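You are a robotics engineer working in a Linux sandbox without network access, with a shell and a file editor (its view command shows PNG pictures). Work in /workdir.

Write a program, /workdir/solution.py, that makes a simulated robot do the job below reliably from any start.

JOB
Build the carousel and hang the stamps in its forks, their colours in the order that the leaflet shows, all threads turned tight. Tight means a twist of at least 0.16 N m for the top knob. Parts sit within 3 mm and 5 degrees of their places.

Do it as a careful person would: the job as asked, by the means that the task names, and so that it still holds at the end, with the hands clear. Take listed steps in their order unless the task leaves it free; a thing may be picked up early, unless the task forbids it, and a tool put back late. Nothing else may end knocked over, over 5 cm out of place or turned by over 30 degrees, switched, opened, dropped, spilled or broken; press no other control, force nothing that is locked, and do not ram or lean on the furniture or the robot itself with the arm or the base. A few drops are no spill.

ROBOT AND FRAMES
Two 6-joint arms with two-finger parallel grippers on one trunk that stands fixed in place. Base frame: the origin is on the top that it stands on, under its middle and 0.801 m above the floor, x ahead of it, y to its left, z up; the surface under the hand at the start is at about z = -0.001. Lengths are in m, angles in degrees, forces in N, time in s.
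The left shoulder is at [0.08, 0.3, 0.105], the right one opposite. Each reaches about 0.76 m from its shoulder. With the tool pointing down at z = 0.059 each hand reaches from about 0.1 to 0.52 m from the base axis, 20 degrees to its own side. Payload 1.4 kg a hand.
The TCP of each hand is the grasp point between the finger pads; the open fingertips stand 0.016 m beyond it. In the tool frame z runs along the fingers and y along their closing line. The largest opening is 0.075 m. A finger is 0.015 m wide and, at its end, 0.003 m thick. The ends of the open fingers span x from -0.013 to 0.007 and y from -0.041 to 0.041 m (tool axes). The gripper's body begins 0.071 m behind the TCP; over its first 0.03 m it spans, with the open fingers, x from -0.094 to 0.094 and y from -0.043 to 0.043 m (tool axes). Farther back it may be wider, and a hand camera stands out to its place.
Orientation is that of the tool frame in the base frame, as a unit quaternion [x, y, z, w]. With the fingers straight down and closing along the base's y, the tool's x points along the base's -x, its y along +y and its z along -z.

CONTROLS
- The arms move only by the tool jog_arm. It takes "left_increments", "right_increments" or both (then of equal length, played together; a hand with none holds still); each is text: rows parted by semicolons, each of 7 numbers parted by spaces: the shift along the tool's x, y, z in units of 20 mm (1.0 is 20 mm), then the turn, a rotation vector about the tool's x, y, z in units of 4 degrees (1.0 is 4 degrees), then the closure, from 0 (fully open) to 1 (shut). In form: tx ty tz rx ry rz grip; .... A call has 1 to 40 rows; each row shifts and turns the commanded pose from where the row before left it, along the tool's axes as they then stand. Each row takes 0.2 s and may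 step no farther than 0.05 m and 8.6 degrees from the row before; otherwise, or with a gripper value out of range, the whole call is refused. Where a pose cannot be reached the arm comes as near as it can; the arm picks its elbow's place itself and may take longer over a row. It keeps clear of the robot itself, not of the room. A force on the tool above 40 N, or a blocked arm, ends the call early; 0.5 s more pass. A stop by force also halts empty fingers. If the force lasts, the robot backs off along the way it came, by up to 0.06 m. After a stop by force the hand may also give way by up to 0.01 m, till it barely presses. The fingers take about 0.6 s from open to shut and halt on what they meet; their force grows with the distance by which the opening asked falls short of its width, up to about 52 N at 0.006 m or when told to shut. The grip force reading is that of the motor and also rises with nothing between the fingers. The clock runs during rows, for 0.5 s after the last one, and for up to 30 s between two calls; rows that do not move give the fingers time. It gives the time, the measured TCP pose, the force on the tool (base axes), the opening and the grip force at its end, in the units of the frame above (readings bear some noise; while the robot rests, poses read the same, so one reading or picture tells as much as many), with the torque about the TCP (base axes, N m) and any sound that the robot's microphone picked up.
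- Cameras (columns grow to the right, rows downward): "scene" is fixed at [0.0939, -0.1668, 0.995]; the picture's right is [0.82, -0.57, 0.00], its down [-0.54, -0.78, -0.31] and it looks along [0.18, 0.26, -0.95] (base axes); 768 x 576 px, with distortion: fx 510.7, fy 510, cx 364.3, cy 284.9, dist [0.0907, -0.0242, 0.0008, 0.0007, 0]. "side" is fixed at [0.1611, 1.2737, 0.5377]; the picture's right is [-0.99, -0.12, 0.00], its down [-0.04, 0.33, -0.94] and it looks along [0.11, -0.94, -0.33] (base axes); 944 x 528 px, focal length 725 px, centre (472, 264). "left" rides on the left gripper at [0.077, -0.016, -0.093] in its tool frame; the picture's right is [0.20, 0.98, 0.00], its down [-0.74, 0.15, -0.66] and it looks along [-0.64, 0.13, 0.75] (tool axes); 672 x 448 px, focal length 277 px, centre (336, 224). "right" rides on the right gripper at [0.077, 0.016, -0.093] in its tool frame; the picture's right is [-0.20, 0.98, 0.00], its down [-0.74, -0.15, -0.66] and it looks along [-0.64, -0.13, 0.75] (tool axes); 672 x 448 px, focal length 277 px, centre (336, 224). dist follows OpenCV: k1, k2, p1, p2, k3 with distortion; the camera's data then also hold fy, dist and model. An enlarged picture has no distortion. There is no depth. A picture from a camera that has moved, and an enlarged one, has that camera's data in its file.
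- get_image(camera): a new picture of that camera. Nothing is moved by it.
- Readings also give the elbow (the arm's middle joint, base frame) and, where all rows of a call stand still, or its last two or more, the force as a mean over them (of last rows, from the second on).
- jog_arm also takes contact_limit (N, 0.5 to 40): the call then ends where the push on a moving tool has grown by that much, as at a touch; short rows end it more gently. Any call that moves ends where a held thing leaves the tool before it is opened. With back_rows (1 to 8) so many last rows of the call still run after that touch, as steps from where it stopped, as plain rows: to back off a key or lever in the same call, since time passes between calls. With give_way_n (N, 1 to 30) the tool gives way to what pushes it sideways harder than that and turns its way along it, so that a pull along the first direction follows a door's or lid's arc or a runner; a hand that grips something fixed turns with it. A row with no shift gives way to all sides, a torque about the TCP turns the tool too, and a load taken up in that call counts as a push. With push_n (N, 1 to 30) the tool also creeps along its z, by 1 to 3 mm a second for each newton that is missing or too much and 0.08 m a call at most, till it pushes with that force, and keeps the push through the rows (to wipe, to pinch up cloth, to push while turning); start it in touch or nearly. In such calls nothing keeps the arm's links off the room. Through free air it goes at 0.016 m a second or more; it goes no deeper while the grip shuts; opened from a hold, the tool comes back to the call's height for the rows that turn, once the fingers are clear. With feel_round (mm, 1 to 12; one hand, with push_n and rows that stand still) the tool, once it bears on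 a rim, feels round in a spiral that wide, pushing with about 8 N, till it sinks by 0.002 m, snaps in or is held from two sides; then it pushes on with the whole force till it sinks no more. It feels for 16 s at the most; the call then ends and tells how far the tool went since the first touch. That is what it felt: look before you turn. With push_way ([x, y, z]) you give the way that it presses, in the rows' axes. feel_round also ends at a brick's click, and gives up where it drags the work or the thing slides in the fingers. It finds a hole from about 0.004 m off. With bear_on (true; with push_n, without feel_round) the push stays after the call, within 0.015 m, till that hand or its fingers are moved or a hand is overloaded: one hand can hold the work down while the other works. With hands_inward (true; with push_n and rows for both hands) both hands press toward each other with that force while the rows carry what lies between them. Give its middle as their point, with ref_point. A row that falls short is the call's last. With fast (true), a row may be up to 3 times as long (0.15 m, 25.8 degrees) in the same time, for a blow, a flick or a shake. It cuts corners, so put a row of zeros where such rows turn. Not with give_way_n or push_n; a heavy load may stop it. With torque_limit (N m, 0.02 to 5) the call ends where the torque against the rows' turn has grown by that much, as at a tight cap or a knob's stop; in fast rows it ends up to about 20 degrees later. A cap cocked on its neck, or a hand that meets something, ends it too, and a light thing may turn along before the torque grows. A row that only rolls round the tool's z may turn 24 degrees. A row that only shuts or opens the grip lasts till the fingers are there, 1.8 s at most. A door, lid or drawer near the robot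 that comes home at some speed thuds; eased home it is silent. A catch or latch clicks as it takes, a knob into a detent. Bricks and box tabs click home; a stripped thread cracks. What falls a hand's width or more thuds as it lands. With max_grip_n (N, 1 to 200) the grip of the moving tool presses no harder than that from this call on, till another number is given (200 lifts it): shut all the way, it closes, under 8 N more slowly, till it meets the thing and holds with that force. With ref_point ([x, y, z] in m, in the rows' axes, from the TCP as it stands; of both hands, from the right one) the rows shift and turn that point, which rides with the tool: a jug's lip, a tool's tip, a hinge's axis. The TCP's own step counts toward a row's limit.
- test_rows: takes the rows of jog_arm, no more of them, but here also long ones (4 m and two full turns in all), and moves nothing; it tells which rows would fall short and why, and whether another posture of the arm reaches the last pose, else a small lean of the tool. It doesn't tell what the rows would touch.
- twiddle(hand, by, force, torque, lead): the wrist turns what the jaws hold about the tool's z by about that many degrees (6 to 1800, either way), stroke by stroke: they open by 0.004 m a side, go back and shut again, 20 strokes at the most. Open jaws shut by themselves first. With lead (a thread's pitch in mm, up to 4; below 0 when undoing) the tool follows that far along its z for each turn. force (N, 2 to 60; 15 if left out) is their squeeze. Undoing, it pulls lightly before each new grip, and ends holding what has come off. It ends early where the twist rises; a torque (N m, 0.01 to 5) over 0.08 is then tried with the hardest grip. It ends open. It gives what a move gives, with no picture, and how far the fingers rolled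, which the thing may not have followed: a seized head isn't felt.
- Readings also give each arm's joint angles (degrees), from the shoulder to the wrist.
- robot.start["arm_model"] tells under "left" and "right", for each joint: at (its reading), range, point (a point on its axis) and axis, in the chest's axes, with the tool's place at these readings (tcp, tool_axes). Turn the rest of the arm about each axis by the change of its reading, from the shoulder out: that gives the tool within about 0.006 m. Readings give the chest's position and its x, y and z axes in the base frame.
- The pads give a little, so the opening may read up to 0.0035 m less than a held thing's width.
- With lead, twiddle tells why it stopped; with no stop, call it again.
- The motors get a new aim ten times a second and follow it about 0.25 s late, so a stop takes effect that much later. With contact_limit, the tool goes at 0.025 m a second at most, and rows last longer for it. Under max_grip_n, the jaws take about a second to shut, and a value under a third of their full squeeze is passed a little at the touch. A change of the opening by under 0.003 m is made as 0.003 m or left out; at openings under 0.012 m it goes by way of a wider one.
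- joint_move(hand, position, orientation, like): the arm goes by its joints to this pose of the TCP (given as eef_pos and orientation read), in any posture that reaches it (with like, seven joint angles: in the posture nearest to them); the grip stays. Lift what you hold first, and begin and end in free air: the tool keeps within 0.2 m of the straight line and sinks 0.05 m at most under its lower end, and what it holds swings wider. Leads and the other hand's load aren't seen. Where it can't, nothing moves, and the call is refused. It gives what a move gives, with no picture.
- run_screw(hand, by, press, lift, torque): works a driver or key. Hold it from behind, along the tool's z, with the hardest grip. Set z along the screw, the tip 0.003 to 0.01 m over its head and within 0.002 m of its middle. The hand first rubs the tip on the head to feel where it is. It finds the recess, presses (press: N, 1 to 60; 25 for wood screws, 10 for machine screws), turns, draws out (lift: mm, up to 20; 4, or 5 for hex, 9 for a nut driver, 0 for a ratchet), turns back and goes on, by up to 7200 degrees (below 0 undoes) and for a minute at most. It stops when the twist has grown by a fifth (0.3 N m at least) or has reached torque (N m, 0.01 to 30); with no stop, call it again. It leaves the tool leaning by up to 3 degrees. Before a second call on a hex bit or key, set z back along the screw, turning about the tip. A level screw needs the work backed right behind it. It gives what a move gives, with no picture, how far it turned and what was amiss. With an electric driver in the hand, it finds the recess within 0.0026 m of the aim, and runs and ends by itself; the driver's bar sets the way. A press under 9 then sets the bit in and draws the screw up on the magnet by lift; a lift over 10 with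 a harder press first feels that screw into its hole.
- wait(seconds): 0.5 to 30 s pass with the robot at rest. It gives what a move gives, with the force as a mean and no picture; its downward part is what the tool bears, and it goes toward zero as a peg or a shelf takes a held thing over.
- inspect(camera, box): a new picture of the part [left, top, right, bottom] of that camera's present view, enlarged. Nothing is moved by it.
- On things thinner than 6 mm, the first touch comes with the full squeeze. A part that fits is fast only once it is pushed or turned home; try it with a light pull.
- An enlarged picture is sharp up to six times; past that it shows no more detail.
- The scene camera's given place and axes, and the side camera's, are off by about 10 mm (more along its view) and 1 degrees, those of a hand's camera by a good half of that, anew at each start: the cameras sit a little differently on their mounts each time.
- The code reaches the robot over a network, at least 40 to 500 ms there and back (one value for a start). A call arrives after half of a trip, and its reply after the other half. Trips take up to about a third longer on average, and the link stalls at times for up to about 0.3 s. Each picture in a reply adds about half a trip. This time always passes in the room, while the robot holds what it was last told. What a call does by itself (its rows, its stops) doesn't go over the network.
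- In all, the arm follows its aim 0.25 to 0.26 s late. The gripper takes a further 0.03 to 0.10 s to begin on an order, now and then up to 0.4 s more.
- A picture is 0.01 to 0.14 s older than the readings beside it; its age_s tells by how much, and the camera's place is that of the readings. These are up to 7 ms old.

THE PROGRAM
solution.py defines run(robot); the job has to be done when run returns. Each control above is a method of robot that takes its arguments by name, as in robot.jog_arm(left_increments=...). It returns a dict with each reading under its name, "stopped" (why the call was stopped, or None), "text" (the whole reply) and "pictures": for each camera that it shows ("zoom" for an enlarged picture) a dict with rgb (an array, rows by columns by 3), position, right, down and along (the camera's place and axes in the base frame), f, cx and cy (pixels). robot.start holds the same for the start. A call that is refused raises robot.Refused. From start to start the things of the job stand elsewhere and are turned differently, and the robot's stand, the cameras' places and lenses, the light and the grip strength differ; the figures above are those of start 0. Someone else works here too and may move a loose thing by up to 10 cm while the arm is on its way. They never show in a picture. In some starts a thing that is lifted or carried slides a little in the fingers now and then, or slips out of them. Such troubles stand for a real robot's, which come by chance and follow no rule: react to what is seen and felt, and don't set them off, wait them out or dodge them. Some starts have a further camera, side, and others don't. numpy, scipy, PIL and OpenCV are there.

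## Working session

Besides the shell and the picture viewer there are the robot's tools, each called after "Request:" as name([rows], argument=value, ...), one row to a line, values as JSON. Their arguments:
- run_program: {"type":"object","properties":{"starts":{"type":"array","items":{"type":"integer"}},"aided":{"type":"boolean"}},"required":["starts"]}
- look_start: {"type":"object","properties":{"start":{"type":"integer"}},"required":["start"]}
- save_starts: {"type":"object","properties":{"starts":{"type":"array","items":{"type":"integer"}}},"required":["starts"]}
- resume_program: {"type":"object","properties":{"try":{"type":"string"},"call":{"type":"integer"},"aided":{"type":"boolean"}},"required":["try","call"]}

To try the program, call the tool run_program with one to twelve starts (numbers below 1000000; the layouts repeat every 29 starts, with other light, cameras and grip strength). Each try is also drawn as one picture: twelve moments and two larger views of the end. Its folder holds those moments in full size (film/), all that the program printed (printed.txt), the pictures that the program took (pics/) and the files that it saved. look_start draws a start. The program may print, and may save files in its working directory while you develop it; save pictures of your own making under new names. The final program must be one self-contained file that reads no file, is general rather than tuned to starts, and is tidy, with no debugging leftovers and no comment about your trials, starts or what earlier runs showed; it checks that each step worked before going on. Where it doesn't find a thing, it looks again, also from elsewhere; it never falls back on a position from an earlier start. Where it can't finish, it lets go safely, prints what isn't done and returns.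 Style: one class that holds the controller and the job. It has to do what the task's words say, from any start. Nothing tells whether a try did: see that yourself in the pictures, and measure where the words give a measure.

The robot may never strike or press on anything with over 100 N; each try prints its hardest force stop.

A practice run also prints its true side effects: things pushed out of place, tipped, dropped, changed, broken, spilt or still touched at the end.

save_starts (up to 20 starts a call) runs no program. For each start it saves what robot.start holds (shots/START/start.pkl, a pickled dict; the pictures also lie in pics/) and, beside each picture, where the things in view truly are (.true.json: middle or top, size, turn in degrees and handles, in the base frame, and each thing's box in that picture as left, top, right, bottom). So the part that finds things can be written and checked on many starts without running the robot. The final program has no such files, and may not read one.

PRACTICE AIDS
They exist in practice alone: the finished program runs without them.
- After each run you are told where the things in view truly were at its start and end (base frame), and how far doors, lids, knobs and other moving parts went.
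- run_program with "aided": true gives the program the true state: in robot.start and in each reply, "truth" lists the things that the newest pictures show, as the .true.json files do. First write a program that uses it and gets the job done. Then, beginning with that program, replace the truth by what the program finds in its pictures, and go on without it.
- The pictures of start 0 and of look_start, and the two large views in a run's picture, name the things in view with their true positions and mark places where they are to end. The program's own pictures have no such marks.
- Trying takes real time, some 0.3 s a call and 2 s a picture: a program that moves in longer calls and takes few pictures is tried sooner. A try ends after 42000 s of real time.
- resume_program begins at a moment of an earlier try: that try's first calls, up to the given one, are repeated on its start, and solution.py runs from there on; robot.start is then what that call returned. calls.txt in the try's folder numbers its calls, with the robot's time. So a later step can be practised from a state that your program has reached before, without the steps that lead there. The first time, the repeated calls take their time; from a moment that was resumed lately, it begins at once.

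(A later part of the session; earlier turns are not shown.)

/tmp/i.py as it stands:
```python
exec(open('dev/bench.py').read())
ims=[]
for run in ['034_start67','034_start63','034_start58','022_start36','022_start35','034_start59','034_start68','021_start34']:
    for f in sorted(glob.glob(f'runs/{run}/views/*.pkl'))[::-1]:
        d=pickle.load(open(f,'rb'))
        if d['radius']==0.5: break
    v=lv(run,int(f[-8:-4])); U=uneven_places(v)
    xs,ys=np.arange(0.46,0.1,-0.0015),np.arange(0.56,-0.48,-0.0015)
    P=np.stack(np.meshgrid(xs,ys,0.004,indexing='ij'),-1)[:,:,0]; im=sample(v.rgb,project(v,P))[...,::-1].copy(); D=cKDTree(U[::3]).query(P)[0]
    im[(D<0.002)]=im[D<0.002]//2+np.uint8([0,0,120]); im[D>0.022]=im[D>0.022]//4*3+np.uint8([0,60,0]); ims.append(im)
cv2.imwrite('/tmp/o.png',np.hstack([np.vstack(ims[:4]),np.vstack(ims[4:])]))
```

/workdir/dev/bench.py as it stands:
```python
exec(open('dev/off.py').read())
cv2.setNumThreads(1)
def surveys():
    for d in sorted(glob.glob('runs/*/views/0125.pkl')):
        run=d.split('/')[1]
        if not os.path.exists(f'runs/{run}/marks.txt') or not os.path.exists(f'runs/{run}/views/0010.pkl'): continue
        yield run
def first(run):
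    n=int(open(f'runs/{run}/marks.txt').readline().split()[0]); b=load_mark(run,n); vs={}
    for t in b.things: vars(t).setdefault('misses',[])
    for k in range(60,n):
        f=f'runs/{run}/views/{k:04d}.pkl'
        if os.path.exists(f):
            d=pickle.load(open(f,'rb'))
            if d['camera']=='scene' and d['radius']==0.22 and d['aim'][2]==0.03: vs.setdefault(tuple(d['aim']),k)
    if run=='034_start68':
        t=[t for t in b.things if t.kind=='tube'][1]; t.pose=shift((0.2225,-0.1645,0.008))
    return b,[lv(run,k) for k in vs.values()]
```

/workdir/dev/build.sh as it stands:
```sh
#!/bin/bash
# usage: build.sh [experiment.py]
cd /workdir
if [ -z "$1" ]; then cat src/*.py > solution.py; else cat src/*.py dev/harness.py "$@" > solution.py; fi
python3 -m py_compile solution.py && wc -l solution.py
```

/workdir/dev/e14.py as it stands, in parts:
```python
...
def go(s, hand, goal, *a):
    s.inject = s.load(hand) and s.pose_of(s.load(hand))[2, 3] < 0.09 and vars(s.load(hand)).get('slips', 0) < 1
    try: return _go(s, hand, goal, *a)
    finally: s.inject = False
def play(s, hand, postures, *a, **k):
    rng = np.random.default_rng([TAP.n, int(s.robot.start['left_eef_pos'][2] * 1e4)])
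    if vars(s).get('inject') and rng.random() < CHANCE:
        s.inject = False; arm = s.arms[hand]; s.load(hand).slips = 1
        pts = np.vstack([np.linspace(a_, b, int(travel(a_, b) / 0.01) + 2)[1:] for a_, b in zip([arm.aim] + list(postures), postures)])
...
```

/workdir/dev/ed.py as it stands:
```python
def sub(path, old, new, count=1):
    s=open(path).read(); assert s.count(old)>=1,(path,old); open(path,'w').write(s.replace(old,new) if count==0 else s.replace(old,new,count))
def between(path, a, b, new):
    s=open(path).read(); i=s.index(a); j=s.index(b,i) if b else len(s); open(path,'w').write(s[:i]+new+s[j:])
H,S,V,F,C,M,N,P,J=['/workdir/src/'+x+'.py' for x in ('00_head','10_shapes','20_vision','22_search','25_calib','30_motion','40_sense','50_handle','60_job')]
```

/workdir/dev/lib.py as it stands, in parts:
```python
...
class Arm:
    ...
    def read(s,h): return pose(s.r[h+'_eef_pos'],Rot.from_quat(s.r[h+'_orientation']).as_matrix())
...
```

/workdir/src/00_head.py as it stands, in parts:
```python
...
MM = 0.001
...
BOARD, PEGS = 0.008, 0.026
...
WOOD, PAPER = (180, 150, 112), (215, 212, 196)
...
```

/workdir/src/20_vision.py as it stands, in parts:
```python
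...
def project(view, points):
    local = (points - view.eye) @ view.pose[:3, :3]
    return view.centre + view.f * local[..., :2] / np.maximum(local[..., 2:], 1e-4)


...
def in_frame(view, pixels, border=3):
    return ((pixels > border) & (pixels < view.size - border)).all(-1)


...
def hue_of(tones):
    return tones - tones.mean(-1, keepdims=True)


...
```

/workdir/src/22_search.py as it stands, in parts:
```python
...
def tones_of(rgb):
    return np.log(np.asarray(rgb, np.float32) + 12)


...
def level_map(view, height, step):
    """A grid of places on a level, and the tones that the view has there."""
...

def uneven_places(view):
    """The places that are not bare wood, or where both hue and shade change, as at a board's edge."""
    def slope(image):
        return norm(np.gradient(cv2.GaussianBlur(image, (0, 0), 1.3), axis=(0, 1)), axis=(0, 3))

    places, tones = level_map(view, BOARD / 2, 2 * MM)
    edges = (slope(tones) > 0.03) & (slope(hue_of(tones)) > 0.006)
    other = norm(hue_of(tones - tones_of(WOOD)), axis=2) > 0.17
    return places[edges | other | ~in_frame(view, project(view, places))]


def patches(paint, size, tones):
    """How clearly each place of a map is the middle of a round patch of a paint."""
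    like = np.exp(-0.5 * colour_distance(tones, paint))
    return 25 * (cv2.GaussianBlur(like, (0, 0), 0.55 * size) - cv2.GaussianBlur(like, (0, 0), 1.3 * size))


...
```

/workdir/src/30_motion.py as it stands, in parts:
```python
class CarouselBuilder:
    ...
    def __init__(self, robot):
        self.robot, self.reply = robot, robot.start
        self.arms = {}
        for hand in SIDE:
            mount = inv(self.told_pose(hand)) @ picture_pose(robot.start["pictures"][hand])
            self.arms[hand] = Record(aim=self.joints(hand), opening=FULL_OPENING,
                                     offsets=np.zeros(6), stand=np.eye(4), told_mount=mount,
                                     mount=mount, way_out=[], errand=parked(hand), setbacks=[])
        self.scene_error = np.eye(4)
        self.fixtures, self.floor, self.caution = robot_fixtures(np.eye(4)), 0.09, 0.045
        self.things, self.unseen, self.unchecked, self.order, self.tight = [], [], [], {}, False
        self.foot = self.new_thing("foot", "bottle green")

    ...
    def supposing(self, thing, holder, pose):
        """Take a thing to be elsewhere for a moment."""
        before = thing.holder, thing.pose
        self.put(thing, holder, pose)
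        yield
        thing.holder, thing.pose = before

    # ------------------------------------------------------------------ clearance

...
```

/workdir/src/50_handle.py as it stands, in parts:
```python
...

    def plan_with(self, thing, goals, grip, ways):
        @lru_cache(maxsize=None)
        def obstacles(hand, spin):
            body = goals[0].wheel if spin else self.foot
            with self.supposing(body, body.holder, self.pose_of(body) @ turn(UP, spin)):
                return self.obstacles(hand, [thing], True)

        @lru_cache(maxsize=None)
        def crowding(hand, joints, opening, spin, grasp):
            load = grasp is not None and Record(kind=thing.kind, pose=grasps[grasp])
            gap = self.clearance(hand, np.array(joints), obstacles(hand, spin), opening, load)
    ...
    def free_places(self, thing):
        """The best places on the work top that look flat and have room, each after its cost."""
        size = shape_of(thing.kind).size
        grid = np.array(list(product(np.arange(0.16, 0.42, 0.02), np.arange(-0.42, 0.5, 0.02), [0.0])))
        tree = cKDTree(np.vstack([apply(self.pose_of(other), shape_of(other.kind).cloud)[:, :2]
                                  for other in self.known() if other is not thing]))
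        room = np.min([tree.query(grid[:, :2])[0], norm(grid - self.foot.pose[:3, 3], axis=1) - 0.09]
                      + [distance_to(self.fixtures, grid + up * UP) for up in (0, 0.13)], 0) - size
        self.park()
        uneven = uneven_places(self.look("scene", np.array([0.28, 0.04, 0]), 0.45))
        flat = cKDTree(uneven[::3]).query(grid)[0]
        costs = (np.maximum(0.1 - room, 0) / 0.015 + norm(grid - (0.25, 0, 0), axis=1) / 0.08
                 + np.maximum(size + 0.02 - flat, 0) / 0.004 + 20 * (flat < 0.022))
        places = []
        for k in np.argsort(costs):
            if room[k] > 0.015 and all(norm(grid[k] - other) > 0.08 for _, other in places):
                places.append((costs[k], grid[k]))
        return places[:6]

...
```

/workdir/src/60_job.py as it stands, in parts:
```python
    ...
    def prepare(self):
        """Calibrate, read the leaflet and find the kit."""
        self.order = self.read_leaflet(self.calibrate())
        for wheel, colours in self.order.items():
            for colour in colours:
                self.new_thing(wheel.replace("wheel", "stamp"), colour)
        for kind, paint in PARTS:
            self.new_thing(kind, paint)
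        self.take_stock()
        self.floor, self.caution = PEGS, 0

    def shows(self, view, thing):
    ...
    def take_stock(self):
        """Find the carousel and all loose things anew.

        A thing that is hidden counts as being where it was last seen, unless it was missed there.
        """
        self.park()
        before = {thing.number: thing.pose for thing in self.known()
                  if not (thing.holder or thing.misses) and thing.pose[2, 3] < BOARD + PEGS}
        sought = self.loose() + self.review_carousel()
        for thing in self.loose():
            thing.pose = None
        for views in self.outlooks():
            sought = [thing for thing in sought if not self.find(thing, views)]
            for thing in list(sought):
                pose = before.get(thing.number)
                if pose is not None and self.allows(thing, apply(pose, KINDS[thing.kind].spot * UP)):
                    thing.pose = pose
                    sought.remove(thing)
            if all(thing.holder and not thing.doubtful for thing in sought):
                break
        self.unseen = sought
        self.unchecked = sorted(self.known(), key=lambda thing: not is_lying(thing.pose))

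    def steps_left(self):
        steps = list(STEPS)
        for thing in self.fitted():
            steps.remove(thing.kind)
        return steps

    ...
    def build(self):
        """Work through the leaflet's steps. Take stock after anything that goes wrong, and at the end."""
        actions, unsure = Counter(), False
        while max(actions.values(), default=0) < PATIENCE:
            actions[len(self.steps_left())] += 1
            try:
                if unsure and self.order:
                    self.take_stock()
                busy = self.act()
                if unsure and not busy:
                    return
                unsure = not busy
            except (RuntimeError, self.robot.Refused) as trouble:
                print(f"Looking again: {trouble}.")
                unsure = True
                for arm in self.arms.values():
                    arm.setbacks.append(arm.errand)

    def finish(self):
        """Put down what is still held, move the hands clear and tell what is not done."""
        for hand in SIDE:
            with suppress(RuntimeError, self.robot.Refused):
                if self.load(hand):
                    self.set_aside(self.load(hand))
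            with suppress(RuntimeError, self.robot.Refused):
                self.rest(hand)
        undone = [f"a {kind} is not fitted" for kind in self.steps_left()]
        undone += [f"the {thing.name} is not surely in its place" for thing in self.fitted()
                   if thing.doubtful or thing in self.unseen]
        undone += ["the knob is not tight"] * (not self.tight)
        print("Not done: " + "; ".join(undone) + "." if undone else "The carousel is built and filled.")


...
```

View /tmp/o.png

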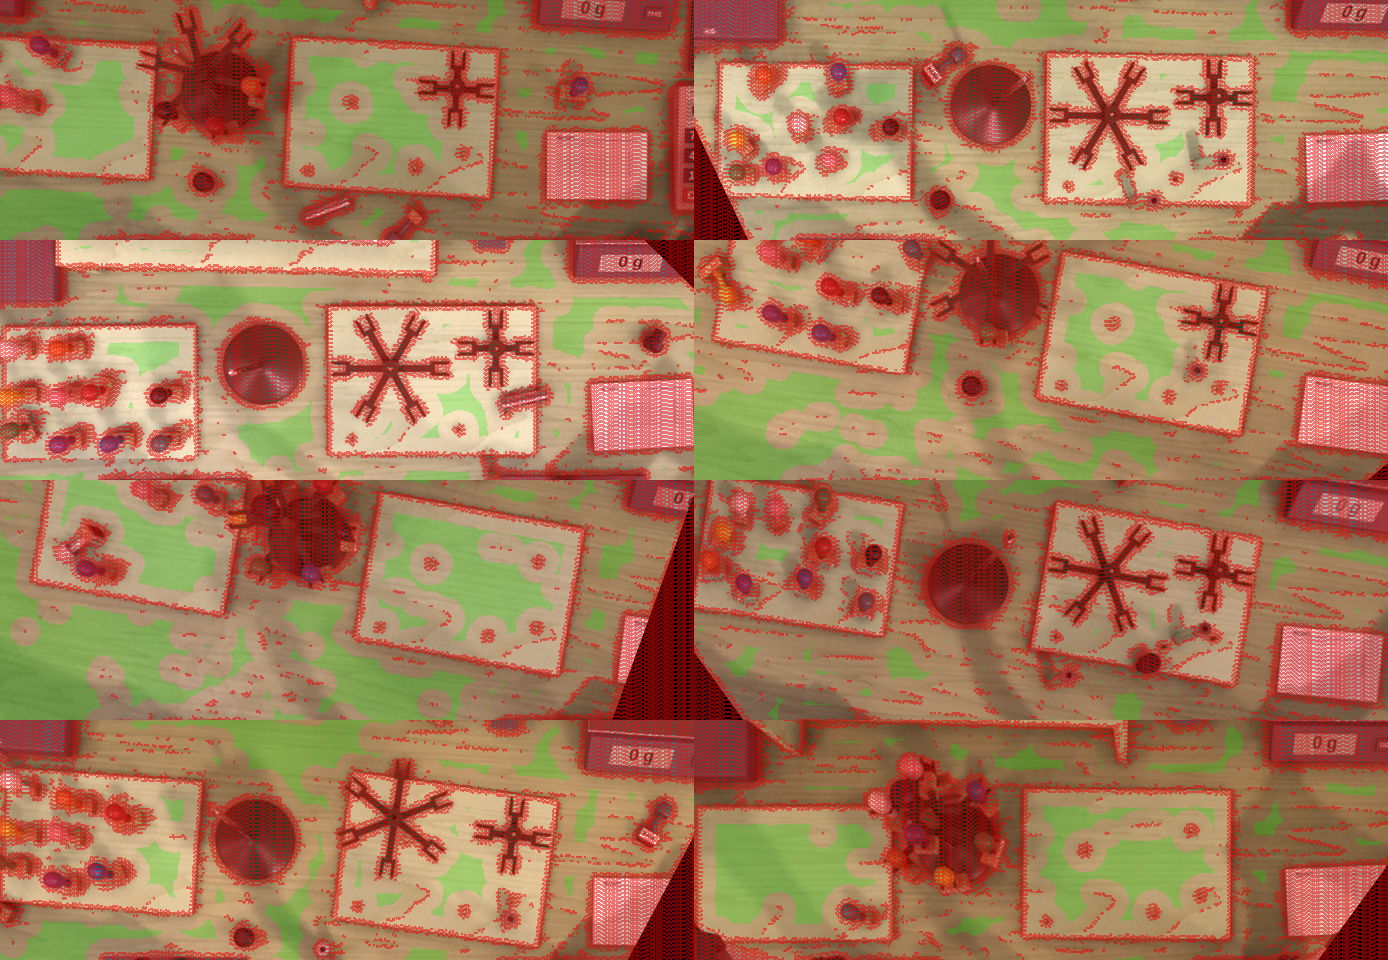

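```bash
cd /workdir; sed -i 's/^    b.fixtures=refix(FIX.*/    FIX=load_mark("034_start58",150).fixtures; b.fixtures=FIX[:4]+[p@inv(Mv) for p in FIX[4:]]/' dev/fake.py; sed -i "s/and glob.glob(r+'\/mark_0\[01\]\*.pkl')\]/and glob.glob(r+'\/mark_0[01]*.pkl') and '034_start68' not in r]/" dev/fake.py; timeout 570 dev/F | cut -c1-260
```

```text
0 16 True 18s real tub:l3 lar:l4 bla:l2 blu:l2 red:l5 gre:l5 ~90blu:l9 yel:l3 ~90yel:l9 ora:l3 tub:l1 sma:l3 kno:l1 screw:l40/105 whi:l2 pin:l3 ~-90whi:l9 pur:l3 ~-90pur:l9 tea:l5
1 16 True 19s real tub:l4 lar:l4 bla:l2 blu:l2 red:l6 ~60blu:l8 gre:l2 ~30gre:l7 yel:l3 ~90yel:l9 ora:l3 tub:l1 sma:l3 kno:l1 screw:l46/105 pur:l2 ~-30pur:l11 tea:l7 ~-90tea:l13 pin:l2 ~-60pin:l8 whi:l4
3 16 True 20s real tub:l4 lar:l4 yel:l2 gre:l3 ora:l5 blu:l5 ~-90gre:l10 bla:l4 ~-60bla:l8 red:l4 tub:l0 sma:l3 kno:l2 screw:l40/105 pin:l3 whi:l3 ~-90whi:l13 pur:l3 ~-90pur:l13 ~-60pin:r10 tea:l4
4 16 True 18s real tub:r4 lar:l4 bla:l2 blu:l3 gre:l5 red:l6 ~-90bla:l9 ora:l3 ~-60ora:l8 yel:l3 tub:l1 sma:l3 kno:l1 screw:l40/105 tea:l2 pin:l3 ~-90pin:l11 whi:l3 ~-90whi:l11 pur:l6
5 16 True 28s real kno:l16[-123>168/37] ASIDE[160.  80.]0 tub:r5 lar:l5 ora:l2 yel:l3 gre:l5 red:l8 ~90ora:l10 bla:l5 blu:l12 tub:l1 sma:l1 kno:l1 screw:l46/98 whi:l3 ~-30whi:l14 pur:l3 ~90pur:r20 ~60pur:r13 pin:l2 ~90whi:r15 ~30pin:r7 tea:r18
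6 16 True 17s real tea:r18[91>59/57] ASIDE[ 240. -400.]0 tub:l3 lar:l4 red:l2 bla:l2 ora:l5 blu:l6 ~90bla:l10 gre:l3 ~90bla:r9 yel:l4 tub:l0 sma:r2 kno:r2 screw:l46/105 tea:r3 pur:l4 whi:l6 ~90pur:r11 pin:l4
7 16 True 32s real *10*tea:l10[1>-119/40] ASIDE[177.  30.]88 tea:r7[61>-140/48] ASIDE[ 240. -400.]0 tub:l4 lar:l4 red:l2 bla:l4 blu:l7 ora:l7 ~-90red:l11 yel:l4 ~-90yel:l10 gre:l3 tub:r1 sma:l2 kno:r7 screw:l40/90 pin:l4 whi:l4 ~-60whi:l11 ~-60whi:l16 pur:l3 t
8 16 True 14s real tub:r4 lar:r4 ora:l2 red:l4 yel:l6 bla:l7 ~90red:l9 blu:l5 ~60red:r8 gre:l5 tub:r16[30>73/90] sma:r0 kno:l1 screw:r46/105 pin:l2 tea:l3 ~90tea:l11 pur:l3 ~90pur:l11 whi:l3
9 16 True 19s real tub:l4 lar:l4 bla:l2 red:l2 ora:l5 blu:l6 ~90bla:l10 gre:l3 ~90gre:l10 yel:l3 tub:l1 sma:l1 kno:l7 screw:l40/105 pur:l3 whi:l3 ~60whi:l8 pin:l6 ~-90pur:l21 ~-60pur:l9 tea:l3
10 16 True 21s real tub:r4 lar:l4 bla:l2 red:l2 blu:l6 ora:l6 ~-90red:l10 yel:l4 ~-90yel:l10 gre:l3 tub:l0 sma:l2 kno:l1 screw:l40/105 pur:l3 tea:l4 ~90tea:r13 whi:l3 ~90pur:r13 pin:l4
11 16 True 26s real tub:l5 lar:l4 ora:l2 red:l6 yel:l7 bla:l8 ~-90ora:l10 gre:l4 ~-90gre:l9 blu:l3 tub:l1 sma:r2 *23*kno:r6 screw:l40/98 pur:l3 whi:l3 ~90pur:r11 pin:l8 ~-90pur:r11 ~-60pur:l9 tea:r9
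12 16 True 16s tub:r4 lar:l4 bla:l2 red:l3 ora:l6 ~60bla:l8 blu:l3 ~60blu:l8 gre:l2 ~30gre:l7 yel:l2 tub:l1 sma:r2 kno:l1 screw:l40/105 pin:l2 whi:l3 ~-90whi:l10 pur:l3 ~90whi:l10 ~60pin:l8 tea:l10
13 16 True 19s real tub:l4 lar:l4 gre:l2 blu:l3 ~60gre:l8 yel:l3 ~60yel:l8 ora:l3 ~60ora:l8 red:l2 ~60red:l8 bla:l4 tub:l1 sma:l1 kno:l1 screw:l40/90 pur:l4 tea:l6 ~60pur:l10 ~60pur:l16 whi:l2 ~60whi:l10 pin:l7
14 16 True 22s real tub:l3 lar:l4 ora:l2 yel:l4 red:l7 ~-60yel:l8 gre:l3 blu:l7 ~-90gre:l10 bla:l5 tub:l1 sma:l2 kno:l1 screw:l46/105 pin:l3 whi:l3 ~-60whi:l8 ~-60whi:l13 pur:l2 ~-90pin:r21 tea:l7
```

```bash
cd /workdir; cat > /tmp/e.py <<'E'
exec(open('dev/ed.py').read())
between(F,'def uneven_places(','def patches(','''def uneven_places(view):
    """The places that are perhaps, likely and surely not flat wood.

    At a board's edge both hue and shade change, unlike at a shadow's.
    """
    def slope(image):
        return norm(np.gradient(cv2.GaussianBlur(image, (0, 0), 1.3), axis=(0, 1)), axis=(0, 3))

    places, tones = level_map(view, BOARD / 2, 2 * MM)
    edges = np.minimum(slope(tones) / 0.03, slope(hue_of(tones)) / 0.006)
    other = (norm(hue_of(tones - tones_of(WOOD)), axis=2) > 0.17) | ~in_frame(view, project(view, places))
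    return [places[other | (edges > level)] for level in (1.1, 1.5, 1.9)]


''')
sub(P,'''        flat = cKDTree(uneven[::3]).query(grid)[0]
''','''        flat = np.array([cKDTree(points[::3]).query(grid)[0] for points in uneven])
''')
sub(P,'''np.maximum(size + 0.02 - flat, 0) / 0.004 + 20 * (flat < 0.022))''','''(1, 2, 3) @ (np.maximum(size + 0.02 - flat, 0) / 0.025 + 4 * (flat < 0.022)))''')
E
python3 /tmp/e.py; sed -i 's/D=cKDTree(U\[::3\]).query(P)\[0\]/D=cKDTree(U[1][::3]).query(P)[0]; D2=cKDTree(U[2][::3]).query(P)[0]; im[D2<0.002]=(255,0,0)/' /tmp/i.py; sed -i 's/0.0015/0.002/g' /tmp/i.py; python3 /tmp/i.py
```

```text
(no output)
```

View /tmp/o.png

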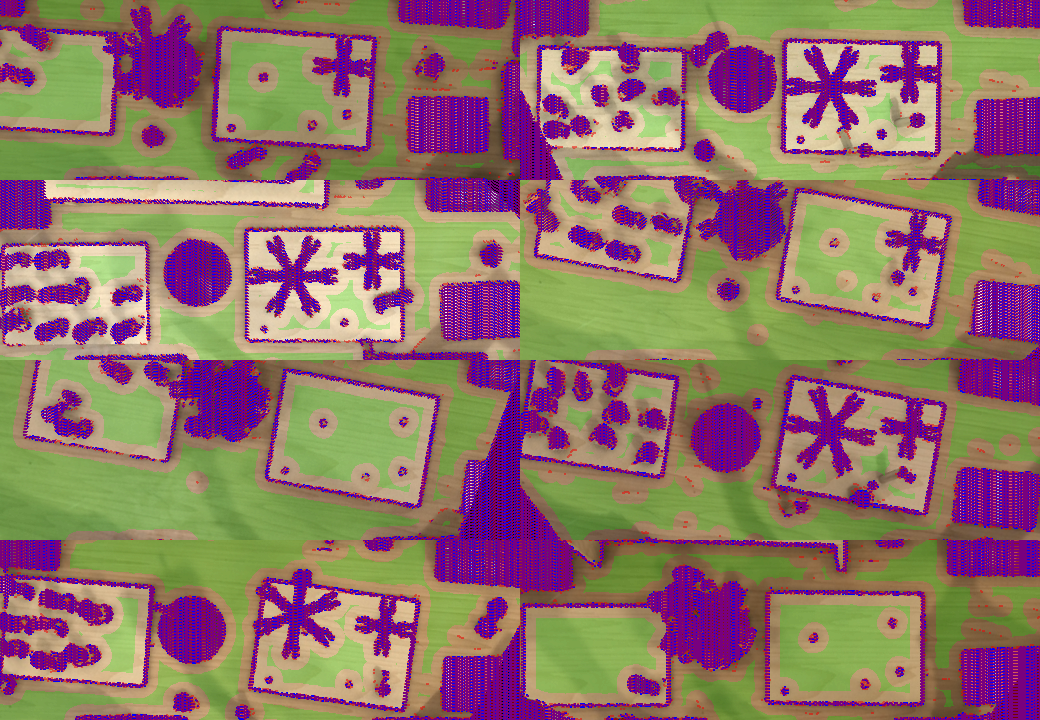

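```bash
cd /workdir; cat > /tmp/e.py <<'E'
exec(open('dev/ed.py').read())
sub(M,'''        yield
        thing.holder, thing.pose = before
''','''        try:
            yield
        finally:
            thing.holder, thing.pose = before
''')
sub(M,'''        self.arms = {}
''','''        self.troubles = RuntimeError, ValueError, IndexError, cv2.error, robot.Refused
        self.arms = {}
''')
sub(J,'''        self.take_stock()
        self.floor, self.caution = PEGS, 0
''','''        self.take_stock()
''')
sub(J,'''        self.unseen = sought
''','''        self.unseen, self.floor, self.caution = sought, PEGS, 0
''')
sub(J,'except (RuntimeError, self.robot.Refused) as trouble','except self.troubles as trouble')
sub(J,'suppress(RuntimeError, self.robot.Refused)','suppress(*self.troubles)',0)
sub(J,'''[f"a {kind} is not fitted" for kind in self.steps_left()]''','''[f"{count} x {kind} not fitted" for kind, count in Counter(self.steps_left()).items()]''')
sub(P,'''    def plan_with(self, thing, goals, grip, ways):
''','''    def plan_with(self, thing, goals, grip, ways):
        """The cheapest way to take a grip and reach a goal with room all round, or None."""
''')
E
python3 /tmp/e.py; cat src/*.py | awk 'length>100' | wc -l; cat src/*.py | awk 'length>105' | wc -l;  cat src/*.py | awk 'length>110' | wc -l; sed -i 's/^CHANCE, FAR = .*/CHANCE, FAR = 0.2, 0.25/' dev/e14.py; dev/build.sh dev/e14.py
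```

```text
94
37
12
2499 solution.py
```

Request:
run_program(starts=[68,66,70,92,64])

```text
start 68: the program ran to its end; ended at 1813 s after 1403 calls; force stops 0; side effects: none; picture: runs/035_start68/film.png
truly, at the start (base frame, m): carousel foot middle [0.311, 0.148, 0.103], turned -91.0 degrees; spacer tube middle [0.165, 0.022, 0.033], turned -102.0 degrees; large wheel middle [0.325, -0.059, 0.016], turned -100.0 degrees; office stamp middle [0.348, 0.368, 0.041], turned -99.0 degrees; office stamp middle [0.329, 0.531, 0.041], turned -85.0 degrees; office stamp middle [0.369, 0.51, 0.041], turned -99.0 degrees; office stamp middle [0.417, 0.369, 0.041], turned 149.0 degrees; office stamp middle [0.303, 0.394, 0.041], turned -112.0 degrees; office stamp middle [0.337, 0.297, 0.041], turned -99.0 degrees; spacer tube middle [0.229, -0.165, 0.041], turned 14.0 degrees; small wheel middle [0.327, -0.219, 0.016], turned -100.0 degrees; office stamp middle [0.409, 0.485, 0.041], turned 168.0 degrees; office stamp middle [0.296, 0.48, 0.041], turned -87.0 degrees; office stamp middle [0.27, 0.307, 0.041], turned -99.0 degrees; office stamp middle [0.404, 0.435, 0.041], turned 24.0 degrees; top knob middle [0.188, -0.111, 0.024], turned 93.0 degrees
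truly, at the end (base frame, m): carousel foot middle [0.317, 0.153, 0.103], turned -138.0 degrees; spacer tube middle [0.318, 0.153, 0.141], turned -166.0 degrees; large wheel middle [0.317, 0.153, 0.098], turned -75.0 degrees; office stamp middle [0.335, 0.083, 0.078], turned 14.0 degrees; office stamp middle [0.386, 0.135, 0.078], turned 73.0 degrees; office stamp middle [0.368, 0.203, 0.078], turned 136.0 degrees; office stamp middle [0.298, 0.222, 0.078], turned 16.0 degrees; office stamp middle [0.248, 0.17, 0.078], turned -104.0 degrees; office stamp middle [0.267, 0.103, 0.078], turned -45.0 degrees; spacer tube middle [0.317, 0.153, 0.055], turned -9.0 degrees; small wheel middle [0.317, 0.153, 0.184], turned 123.0 degrees; office stamp middle [0.34, 0.118, 0.164], turned -147.0 degrees; office stamp middle [0.353, 0.175, 0.164], turned 123.0 degrees; office stamp middle [0.293, 0.188, 0.164], turned -146.0 degrees; office stamp middle [0.284, 0.131, 0.164], turned 122.0 degrees; top knob middle [0.317, 0.153, 0.21], turned 90.0 degrees

start 66: the program ran to its end; ended at 2241 s after 2580 calls; force stops 4, the hardest at 52 N; side effects: none; picture: runs/035_start66/film.png
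truly, at the start (base frame, m): carousel foot middle [0.306, -0.026, 0.098], turned -96.0 degrees; spacer tube middle [0.139, -0.358, 0.003], turned 96.0 degrees; large wheel middle [0.319, -0.211, 0.012], turned -94.0 degrees; office stamp middle [0.346, 0.212, 0.037], turned -14.0 degrees; office stamp middle [0.388, 0.259, 0.037], turned -94.0 degrees; office stamp middle [0.33, 0.308, 0.037], turned -180.0 degrees; office stamp middle [0.263, 0.351, 0.037], turned -160.0 degrees; office stamp middle [0.259, 0.214, 0.037], turned 128.0 degrees; office stamp middle [0.401, 0.108, 0.037], turned 153.0 degrees; spacer tube middle [0.213, -0.394, 0.037], turned 122.0 degrees; small wheel middle [0.364, -0.394, 0.012], turned -14.0 degrees; office stamp middle [0.391, 0.309, 0.037], turned -28.0 degrees; office stamp middle [0.262, 0.283, 0.037], turned 98.0 degrees; office stamp middle [0.243, 0.125, 0.037], turned -94.0 degrees; office stamp middle [0.32, 0.264, 0.037], turned -94.0 degrees; top knob middle [0.197, -0.162, 0.019], turned 30.0 degrees
truly, at the end (base frame, m): carousel foot middle [0.304, -0.02, 0.098], turned -142.0 degrees; spacer tube middle [0.304, -0.02, 0.051], turned -31.0 degrees; large wheel middle [0.304, -0.02, 0.094], turned 18.0 degrees; office stamp middle [0.235, -0.043, 0.074], turned 107.0 degrees; office stamp middle [0.29, -0.091, 0.074], turned -12.0 degrees; office stamp middle [0.358, -0.067, 0.074], turned -132.0 degrees; office stamp middle [0.371, 0.003, 0.074], turned 109.0 degrees; office stamp middle [0.319, 0.049, 0.074], turned -12.0 degrees; office stamp middle [0.251, 0.027, 0.074], turned -131.0 degrees; spacer tube middle [0.305, -0.02, 0.137], turned -39.0 degrees; small wheel middle [0.304, -0.02, 0.18], turned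 -83.0 degrees; office stamp middle [0.299, 0.02, 0.16], turned -173.0 degrees; office stamp middle [0.264, -0.023, 0.16], turned 95.0 degrees; office stamp middle [0.31, -0.062, 0.16], turned 6.0 degrees; office stamp middle [0.346, -0.014, 0.16], turned 96.0 degrees; top knob middle [0.304, -0.02, 0.206], turned -15.0 degrees

start 70: the program ran to its end; ended at 2016 s after 1479 calls; force stops 0; side effects: none; picture: runs/035_start70/film.png
truly, at the start (base frame, m): carousel foot middle [0.355, 0.105, 0.099], turned -91.0 degrees; spacer tube middle [0.196, 0.149, 0.029], turned -91.0 degrees; large wheel middle [0.309, -0.094, 0.012], turned -99.0 degrees; office stamp middle [0.37, 0.325, 0.037], turned 158.0 degrees; office stamp middle [0.419, 0.369, 0.037], turned -99.0 degrees; office stamp middle [0.381, 0.463, 0.037], turned -98.0 degrees; office stamp middle [0.295, 0.461, 0.037], turned -99.0 degrees; office stamp middle [0.273, 0.319, 0.037], turned -99.0 degrees; office stamp middle [0.33, 0.237, 0.037], turned -99.0 degrees; spacer tube middle [0.21, -0.23, 0.037], turned -89.0 degrees; small wheel middle [0.312, -0.28, 0.012], turned -127.0 degrees; office stamp middle [0.43, 0.44, 0.037], turned -99.0 degrees; office stamp middle [0.284, 0.39, 0.037], turned -99.0 degrees; office stamp middle [0.421, 0.197, 0.037], turned -33.0 degrees; office stamp middle [0.352, 0.379, 0.037], turned -99.0 degrees; top knob middle [0.145, -0.094, 0.012], turned -84.0 degrees
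truly, at the end (base frame, m): carousel foot middle [0.361, 0.11, 0.099], turned -167.0 degrees; spacer tube middle [0.361, 0.109, 0.051], turned 178.0 degrees; large wheel middle [0.362, 0.109, 0.094], turned 92.0 degrees; office stamp middle [0.424, 0.074, 0.074], turned -119.0 degrees; office stamp middle [0.421, 0.147, 0.074], turned 122.0 degrees; office stamp middle [0.36, 0.18, 0.074], turned -179.0 degrees; office stamp middle [0.299, 0.142, 0.074], turned -119.0 degrees; office stamp middle [0.299, 0.071, 0.074], turned -58.0 degrees; office stamp middle [0.363, 0.038, 0.074], turned 2.0 degrees; spacer tube middle [0.361, 0.109, 0.137], turned -103.0 degrees; small wheel middle [0.362, 0.11, 0.18], turned 0.0 degrees; office stamp middle [0.404, 0.109, 0.16], turned 90.0 degrees; office stamp middle [0.361, 0.15, 0.16], turned -180.0 degrees; office stamp middle [0.322, 0.11, 0.16], turned 89.0 degrees; office stamp middle [0.362, 0.07, 0.16], turned -2.0 degrees; top knob middle [0.361, 0.11, 0.206], turned -103.0 degrees

start 92: the program ran to its end; ended at 2879 s after 2278 calls; force stops 0; side effects: none; picture: runs/035_start92/film.png
truly, at the start (base frame, m): carousel foot middle [0.323, 0.213, 0.096], turned -161.0 degrees; spacer tube middle [0.15, -0.127, 0.026], turned -93.0 degrees; large wheel middle [0.316, 0.022, 0.009], turned -90.0 degrees; office stamp middle [0.289, 0.448, 0.034], turned 165.0 degrees; office stamp middle [0.352, 0.494, 0.034], turned -90.0 degrees; office stamp middle [0.284, 0.566, 0.034], turned -90.0 degrees; office stamp middle [0.236, 0.563, 0.034], turned 22.0 degrees; office stamp middle [0.216, 0.422, 0.034], turned -90.0 degrees; office stamp middle [0.284, 0.35, 0.034], turned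 -90.0 degrees; spacer tube middle [0.251, -0.132, 0.034], turned -99.0 degrees; small wheel middle [0.344, -0.135, 0.009], turned -90.0 degrees; office stamp middle [0.352, 0.566, 0.034], turned -90.0 degrees; office stamp middle [0.216, 0.494, 0.034], turned -90.0 degrees; office stamp middle [0.216, 0.35, 0.034], turned -90.0 degrees; office stamp middle [0.284, 0.494, 0.034], turned -90.0 degrees; top knob middle [0.1, -0.106, 0.006], turned 72.0 degrees
truly, at the end (base frame, m): carousel foot middle [0.325, 0.221, 0.096], turned 146.0 degrees; spacer tube middle [0.326, 0.221, 0.134], turned -108.0 degrees; large wheel middle [0.325, 0.221, 0.091], turned 83.0 degrees; office stamp middle [0.269, 0.264, 0.071], turned -127.0 degrees; office stamp middle [0.26, 0.194, 0.071], turned -68.0 degrees; office stamp middle [0.318, 0.151, 0.071], turned -7.0 degrees; office stamp middle [0.382, 0.179, 0.071], turned 53.0 degrees; office stamp middle [0.391, 0.248, 0.071], turned 113.0 degrees; office stamp middle [0.335, 0.291, 0.071], turned 173.0 degrees; small wheel middle [0.326, 0.221, 0.177], turned 132.0 degrees; office stamp middle [0.356, 0.249, 0.157], turned 133.0 degrees; office stamp middle [0.3, 0.251, 0.157], turned -137.0 degrees; office stamp middle [0.296, 0.194, 0.157], turned 131.0 degrees; office stamp middle [0.353, 0.192, 0.157], turned 43.0 degrees; top knob middle [0.325, 0.221, 0.203], turned 111.0 degrees; small blue t-shirt middle [0.06, -0.524, 0.026], its own corners (two of the hem, then the upper outer ends) [[-0.02, -0.531, -0.006], [0.051, -0.52, -0.006], [0.108, -0.622, -0.007], [0.006, -0.448, -0.007]], the middle of its top edge [0.147, -0.548, 0.0], 19% lying open

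start 64: the program ran to its end; ended at 1990 s after 1648 calls; force stops 0; side effects: none; picture: runs/035_start64/film.png
truly, at the start (base frame, m): carousel foot middle [0.304, 0.118, 0.099], turned -85.0 degrees; spacer tube middle [0.16, -0.096, 0.038], turned -29.0 degrees; large wheel middle [0.289, -0.057, 0.013], turned -90.0 degrees; office stamp middle [0.275, 0.343, 0.038], turned -60.0 degrees; office stamp middle [0.334, 0.454, 0.038], turned 134.0 degrees; office stamp middle [0.242, 0.49, 0.038], turned 41.0 degrees; office stamp middle [0.195, 0.49, 0.038], turned -90.0 degrees; office stamp middle [0.339, 0.348, 0.038], turned 19.0 degrees; office stamp middle [0.261, 0.273, 0.038], turned -90.0 degrees; spacer tube middle [0.219, -0.192, 0.038], turned 53.0 degrees; small wheel middle [0.318, -0.214, 0.013], turned -90.0 degrees; office stamp middle [0.265, 0.402, 0.038], turned -164.0 degrees; office stamp middle [0.203, 0.439, 0.038], turned -154.0 degrees; office stamp middle [0.363, 0.188, 0.007], turned -142.0 degrees; office stamp middle [0.214, 0.359, 0.038], turned 111.0 degrees; top knob middle [0.16, 0.196, 0.013], turned -54.0 degrees
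truly, at the end (base frame, m): carousel foot middle [0.311, 0.123, 0.099], turned -137.0 degrees; spacer tube middle [0.311, 0.123, 0.138], turned -62.0 degrees; large wheel middle [0.311, 0.123, 0.095], turned 33.0 degrees; office stamp middle [0.252, 0.083, 0.075], turned -59.0 degrees; office stamp middle [0.314, 0.052, 0.075], turned -177.0 degrees; office stamp middle [0.375, 0.09, 0.075], turned 62.0 degrees; office stamp middle [0.371, 0.161, 0.075], turned 123.0 degrees; office stamp middle [0.309, 0.194, 0.075], turned 3.0 degrees; office stamp middle [0.249, 0.156, 0.075], turned -117.0 degrees; spacer tube middle [0.311, 0.123, 0.052], turned 86.0 degrees; small wheel middle [0.311, 0.123, 0.181], turned 44.0 degrees; office stamp middle [0.283, 0.151, 0.161], turned 42.0 degrees; office stamp middle [0.281, 0.095, 0.161], turned 134.0 degrees; office stamp middle [0.341, 0.092, 0.161], turned 44.0 degrees; office stamp middle [0.342, 0.151, 0.161], turned -48.0 degrees; top knob middle [0.311, 0.123, 0.207], turned -28.0 degrees
```

```bash
cd /workdir; dev/S 035
```

```text
== runs/035_start64
  tea:r38 PUT@172 tub:l4 lar:l4  SLIP lar [286, -60, 43]@318 
  <318> Looking again: the large wheel slipped out of the fingers.
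   lar:r28 
  <395> Looking again: the large wheel is not where it was.
   lar:r28 
  <475> Looking again: the large wheel is not where it was.
   unfound(large wheel) unfound(large wheel) unfound(large wheel) unfound(large wheel) unfound(large wheel) unfound(large wheel) unfound(large wheel) unfound(large wheel) unfound(large wheel) unfound(large wheel) 
  <569> Looking again: a large wheel is nowhere to be seen.
   unfound(large wheel) unfound(large wheel) unfound(large wheel) unfound(large wheel) unfound(large wheel) unfound(large wheel) unfound(large wheel) unfound(large wheel) unfound(large wheel) lar:r5 ora:l2 red:l2 yel:l6 ~90red:l9 bla:l3 blu:l4 ~60red:r8 gre:l3 tub:l1 sma:r2 kno:l4 tea:l3 pin:l9 ~90tea:l15 pur:l4 ~90pur:l15 whi:l4 (shows green stamp None [0.59]) 
  <1635> The carousel is built and filled.
   END n1648 t1990 c199 434 MB
== runs/035_start66
  tub:r22 
  <417> Looking again: the tube lies askew in the fingers.
    SLIP tub [108, -354, 45]@418 
  <418> Looking again: the tube slipped out of the fingers.
   tub:r19 PUT@778 tub:l11 PUT@880 tub:l4 lar:r4 ora:l2  SLIP ora [404, 257, 47]@1040 
  <1040> Looking again: the orange stamp slipped out of the fingers.
   unfound(white stamp) ora:l2 red:l4 yel:l6 ~90ora:r10 bla:l5 blu:l5 ~60red:r8 gre:l4 tub:r2  SLIP tub [223, -395, 46]@1358 
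  <1358> Looking again: the tube slipped out of the fingers.
   unfound(white stamp) unfound(tube) unfound(tube) unfound(tube) unfound(tube) unfound(tube) unfound(tube) unfound(tube) tub:r7 PUT@1486 tub:r1 sma:r1 
  <1595> Looking again: the small wheel is not where it was.
   unfound(white stamp) kno:r8 PUT@1667 sma:r4 kno:r1 pin:l2 ~60pin:l9 tea:l3 ~90pin:r11 pur:l3 ~90tea:r10 whi:l3 
  <2148> Looking again: the white stamp is not where it was.
   (shows green stamp None [0.73]) unfound(white stamp) unfound(white stamp) unfound(white stamp) whi:l16 stop@2226(stopped in row 1 (left hand): the force on the tool passed its limit at 42 N (the ) 
  <2226> Looking again: the hand met something on its way to the white stamp.
   (shows green stamp None [0.26]) unfound(white stamp) unfound(white stamp) unfound(white stamp) whi:l18 stop@2302(stopped in row 1 (left hand): the force on the tool passed its limit at 45 N (the ) 
  <2302> Looking again: the hand met something on its way to the white stamp.
   (shows green stamp None [0.27]) unfound(white stamp) unfound(white stamp) unfound(white stamp) whi:l19 stop@2380(stopped in row 1 (left hand): the force on the tool passed its limit at 45 N (the ) 
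  <2380> Looking again: the hand met something on its way to the white stamp.
   (shows green stamp None [0.37]) unfound(white stamp) unfound(white stamp) unfound(white stamp) whi:l22 stop@2453(stopped in row 4 (left hand): the force on the tool passed its limit at 52 N (the ) 
  <2453> Looking again: the hand met something on its way to the white stamp.
   (shows green stamp None [0.23]) unfound(white stamp) unfound(white stamp) unfound(white stamp) whi:l10  SLIP whi [424, 334, 56]@2516 
  <2516> Looking again: the white stamp slipped out of the fingers.
   (shows green stamp None [0.27]) whi:l24 (shows green stamp None [0.82]) 
  <2569> The carousel is built and filled.
   END n2580 t2241 c393 481 MB
== runs/035_start68
  tub:l4  SLIP tub [225, -166, 46]@193 
  <193> Looking again: the tube slipped out of the fingers.
   tub:l4 lar:l5 stop@329(stopped in row 5 (left hand): the held thing left the tool; the commanded pose is ) 
  <329> Looking again: the large wheel slipped out of the fingers.
   lar:l5 bla:l2 blu:l2 red:l6 gre:l7 ~90blu:l10 yel:l3 ora:l8 tub:r0 sma:l4 kno:r7 pur:l2 ~60pur:l10 whi:l3  SLIP whi [417, 409, 155]@1089 thud@1090 
  <1090> Looking again: the white stamp slipped out of the fingers.
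   whi:l9 PUT@1163 whi:r7 PUT@1196 whi:l6 ~90whi:l15 pin:l4 ~90whi:r15 whi:r8 tea:l5 
  <1392> The carousel is built and filled.
   END n1403 t1813 c205 443 MB
== runs/035_start70
  tub:r4 lar:l4  SLIP lar [317, -7, 216]@254 thud@255 
  <255> Looking again: the large wheel slipped out of the fingers.
   lar:l5 
  <372> Looking again: the large wheel sticks on the rod.
   bla:l2 blu:l4 red:l5 ~90blu:l8 gre:l3 yel:l4  SLIP yel [380, 468, 44]@632 
  <632> Looking again: the yellow stamp slipped out of the fingers.
   yel:l5 ~90blu:r10 ora:l3  SLIP ora [417, 372, 46]@740 
  <740> Looking again: the orange stamp slipped out of the fingers.
   ora:l4 tub:l1 sma:r2 kno:l1 pin:l2 whi:l4  SLIP whi [260, 41, 236]@1195 thud@1196 
  <1196> Looking again: the white stamp slipped out of the fingers.
   whi:r4 PUT@1255 tea:l7 PUT@1287 whi:r2 ~60pin:l8 tea:l3 ~90pin:r12 pur:l5 (shows red stamp None [0.74]) 
  <1468> The carousel is built and filled.
   END n1479 t2016 c202 442 MB
== runs/035_start92
  kno:l16 PUT@206 tub:l4 lar:l4 gre:l2 yel:l3 ora:l5  SLIP ora [352, 498, 46]@464 
  <464> Looking again: the orange stamp slipped out of the fingers.
   ora:l14 PUT@589 ora:r9 PUT@637 blu:l6 ~-90gre:l9 bla:l4 ~-90bla:l9 red:l3  SLIP red [288, 452, 46]@875 
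  <875> Looking again: the red stamp slipped out of the fingers.
   unfound(red stamp) unfound(red stamp) red:l15 PUT@964 red:r12 PUT@1005 ora:r3 red:r4 tub:l5 PUT@1288 tub:l1 
  <1367> Looking again: the tube did not go over the rod.
   sma:l1 kno:l2 whi:l2 ~60whi:l9 pin:l2 ~-60whi:l9 ~-60whi:l11 pur:l3  SLIP pur [214, 498, 45]@1924 
  <1924> Looking again: the purple stamp slipped out of the fingers.
   (shows blue stamp None [0.65]) (shows black stamp None [0.72]) pur:l16 PUT@1973 
  <1986> Looking again: the purple stamp did not stay where it was put.
   (shows blue stamp None [0.65]) (shows black stamp None [0.72]) pur:r8 PUT@2032 pur:r8 ~-60pur:l10 tea:l6  SLIP tea [215, 354, 45]@2166 
  <2166> Looking again: the teal stamp slipped out of the fingers.
   tea:l10 PUT@2213 tea:r3 
  <2267> The carousel is built and filled.
   END n2278 t2878 c268 431 MB
```

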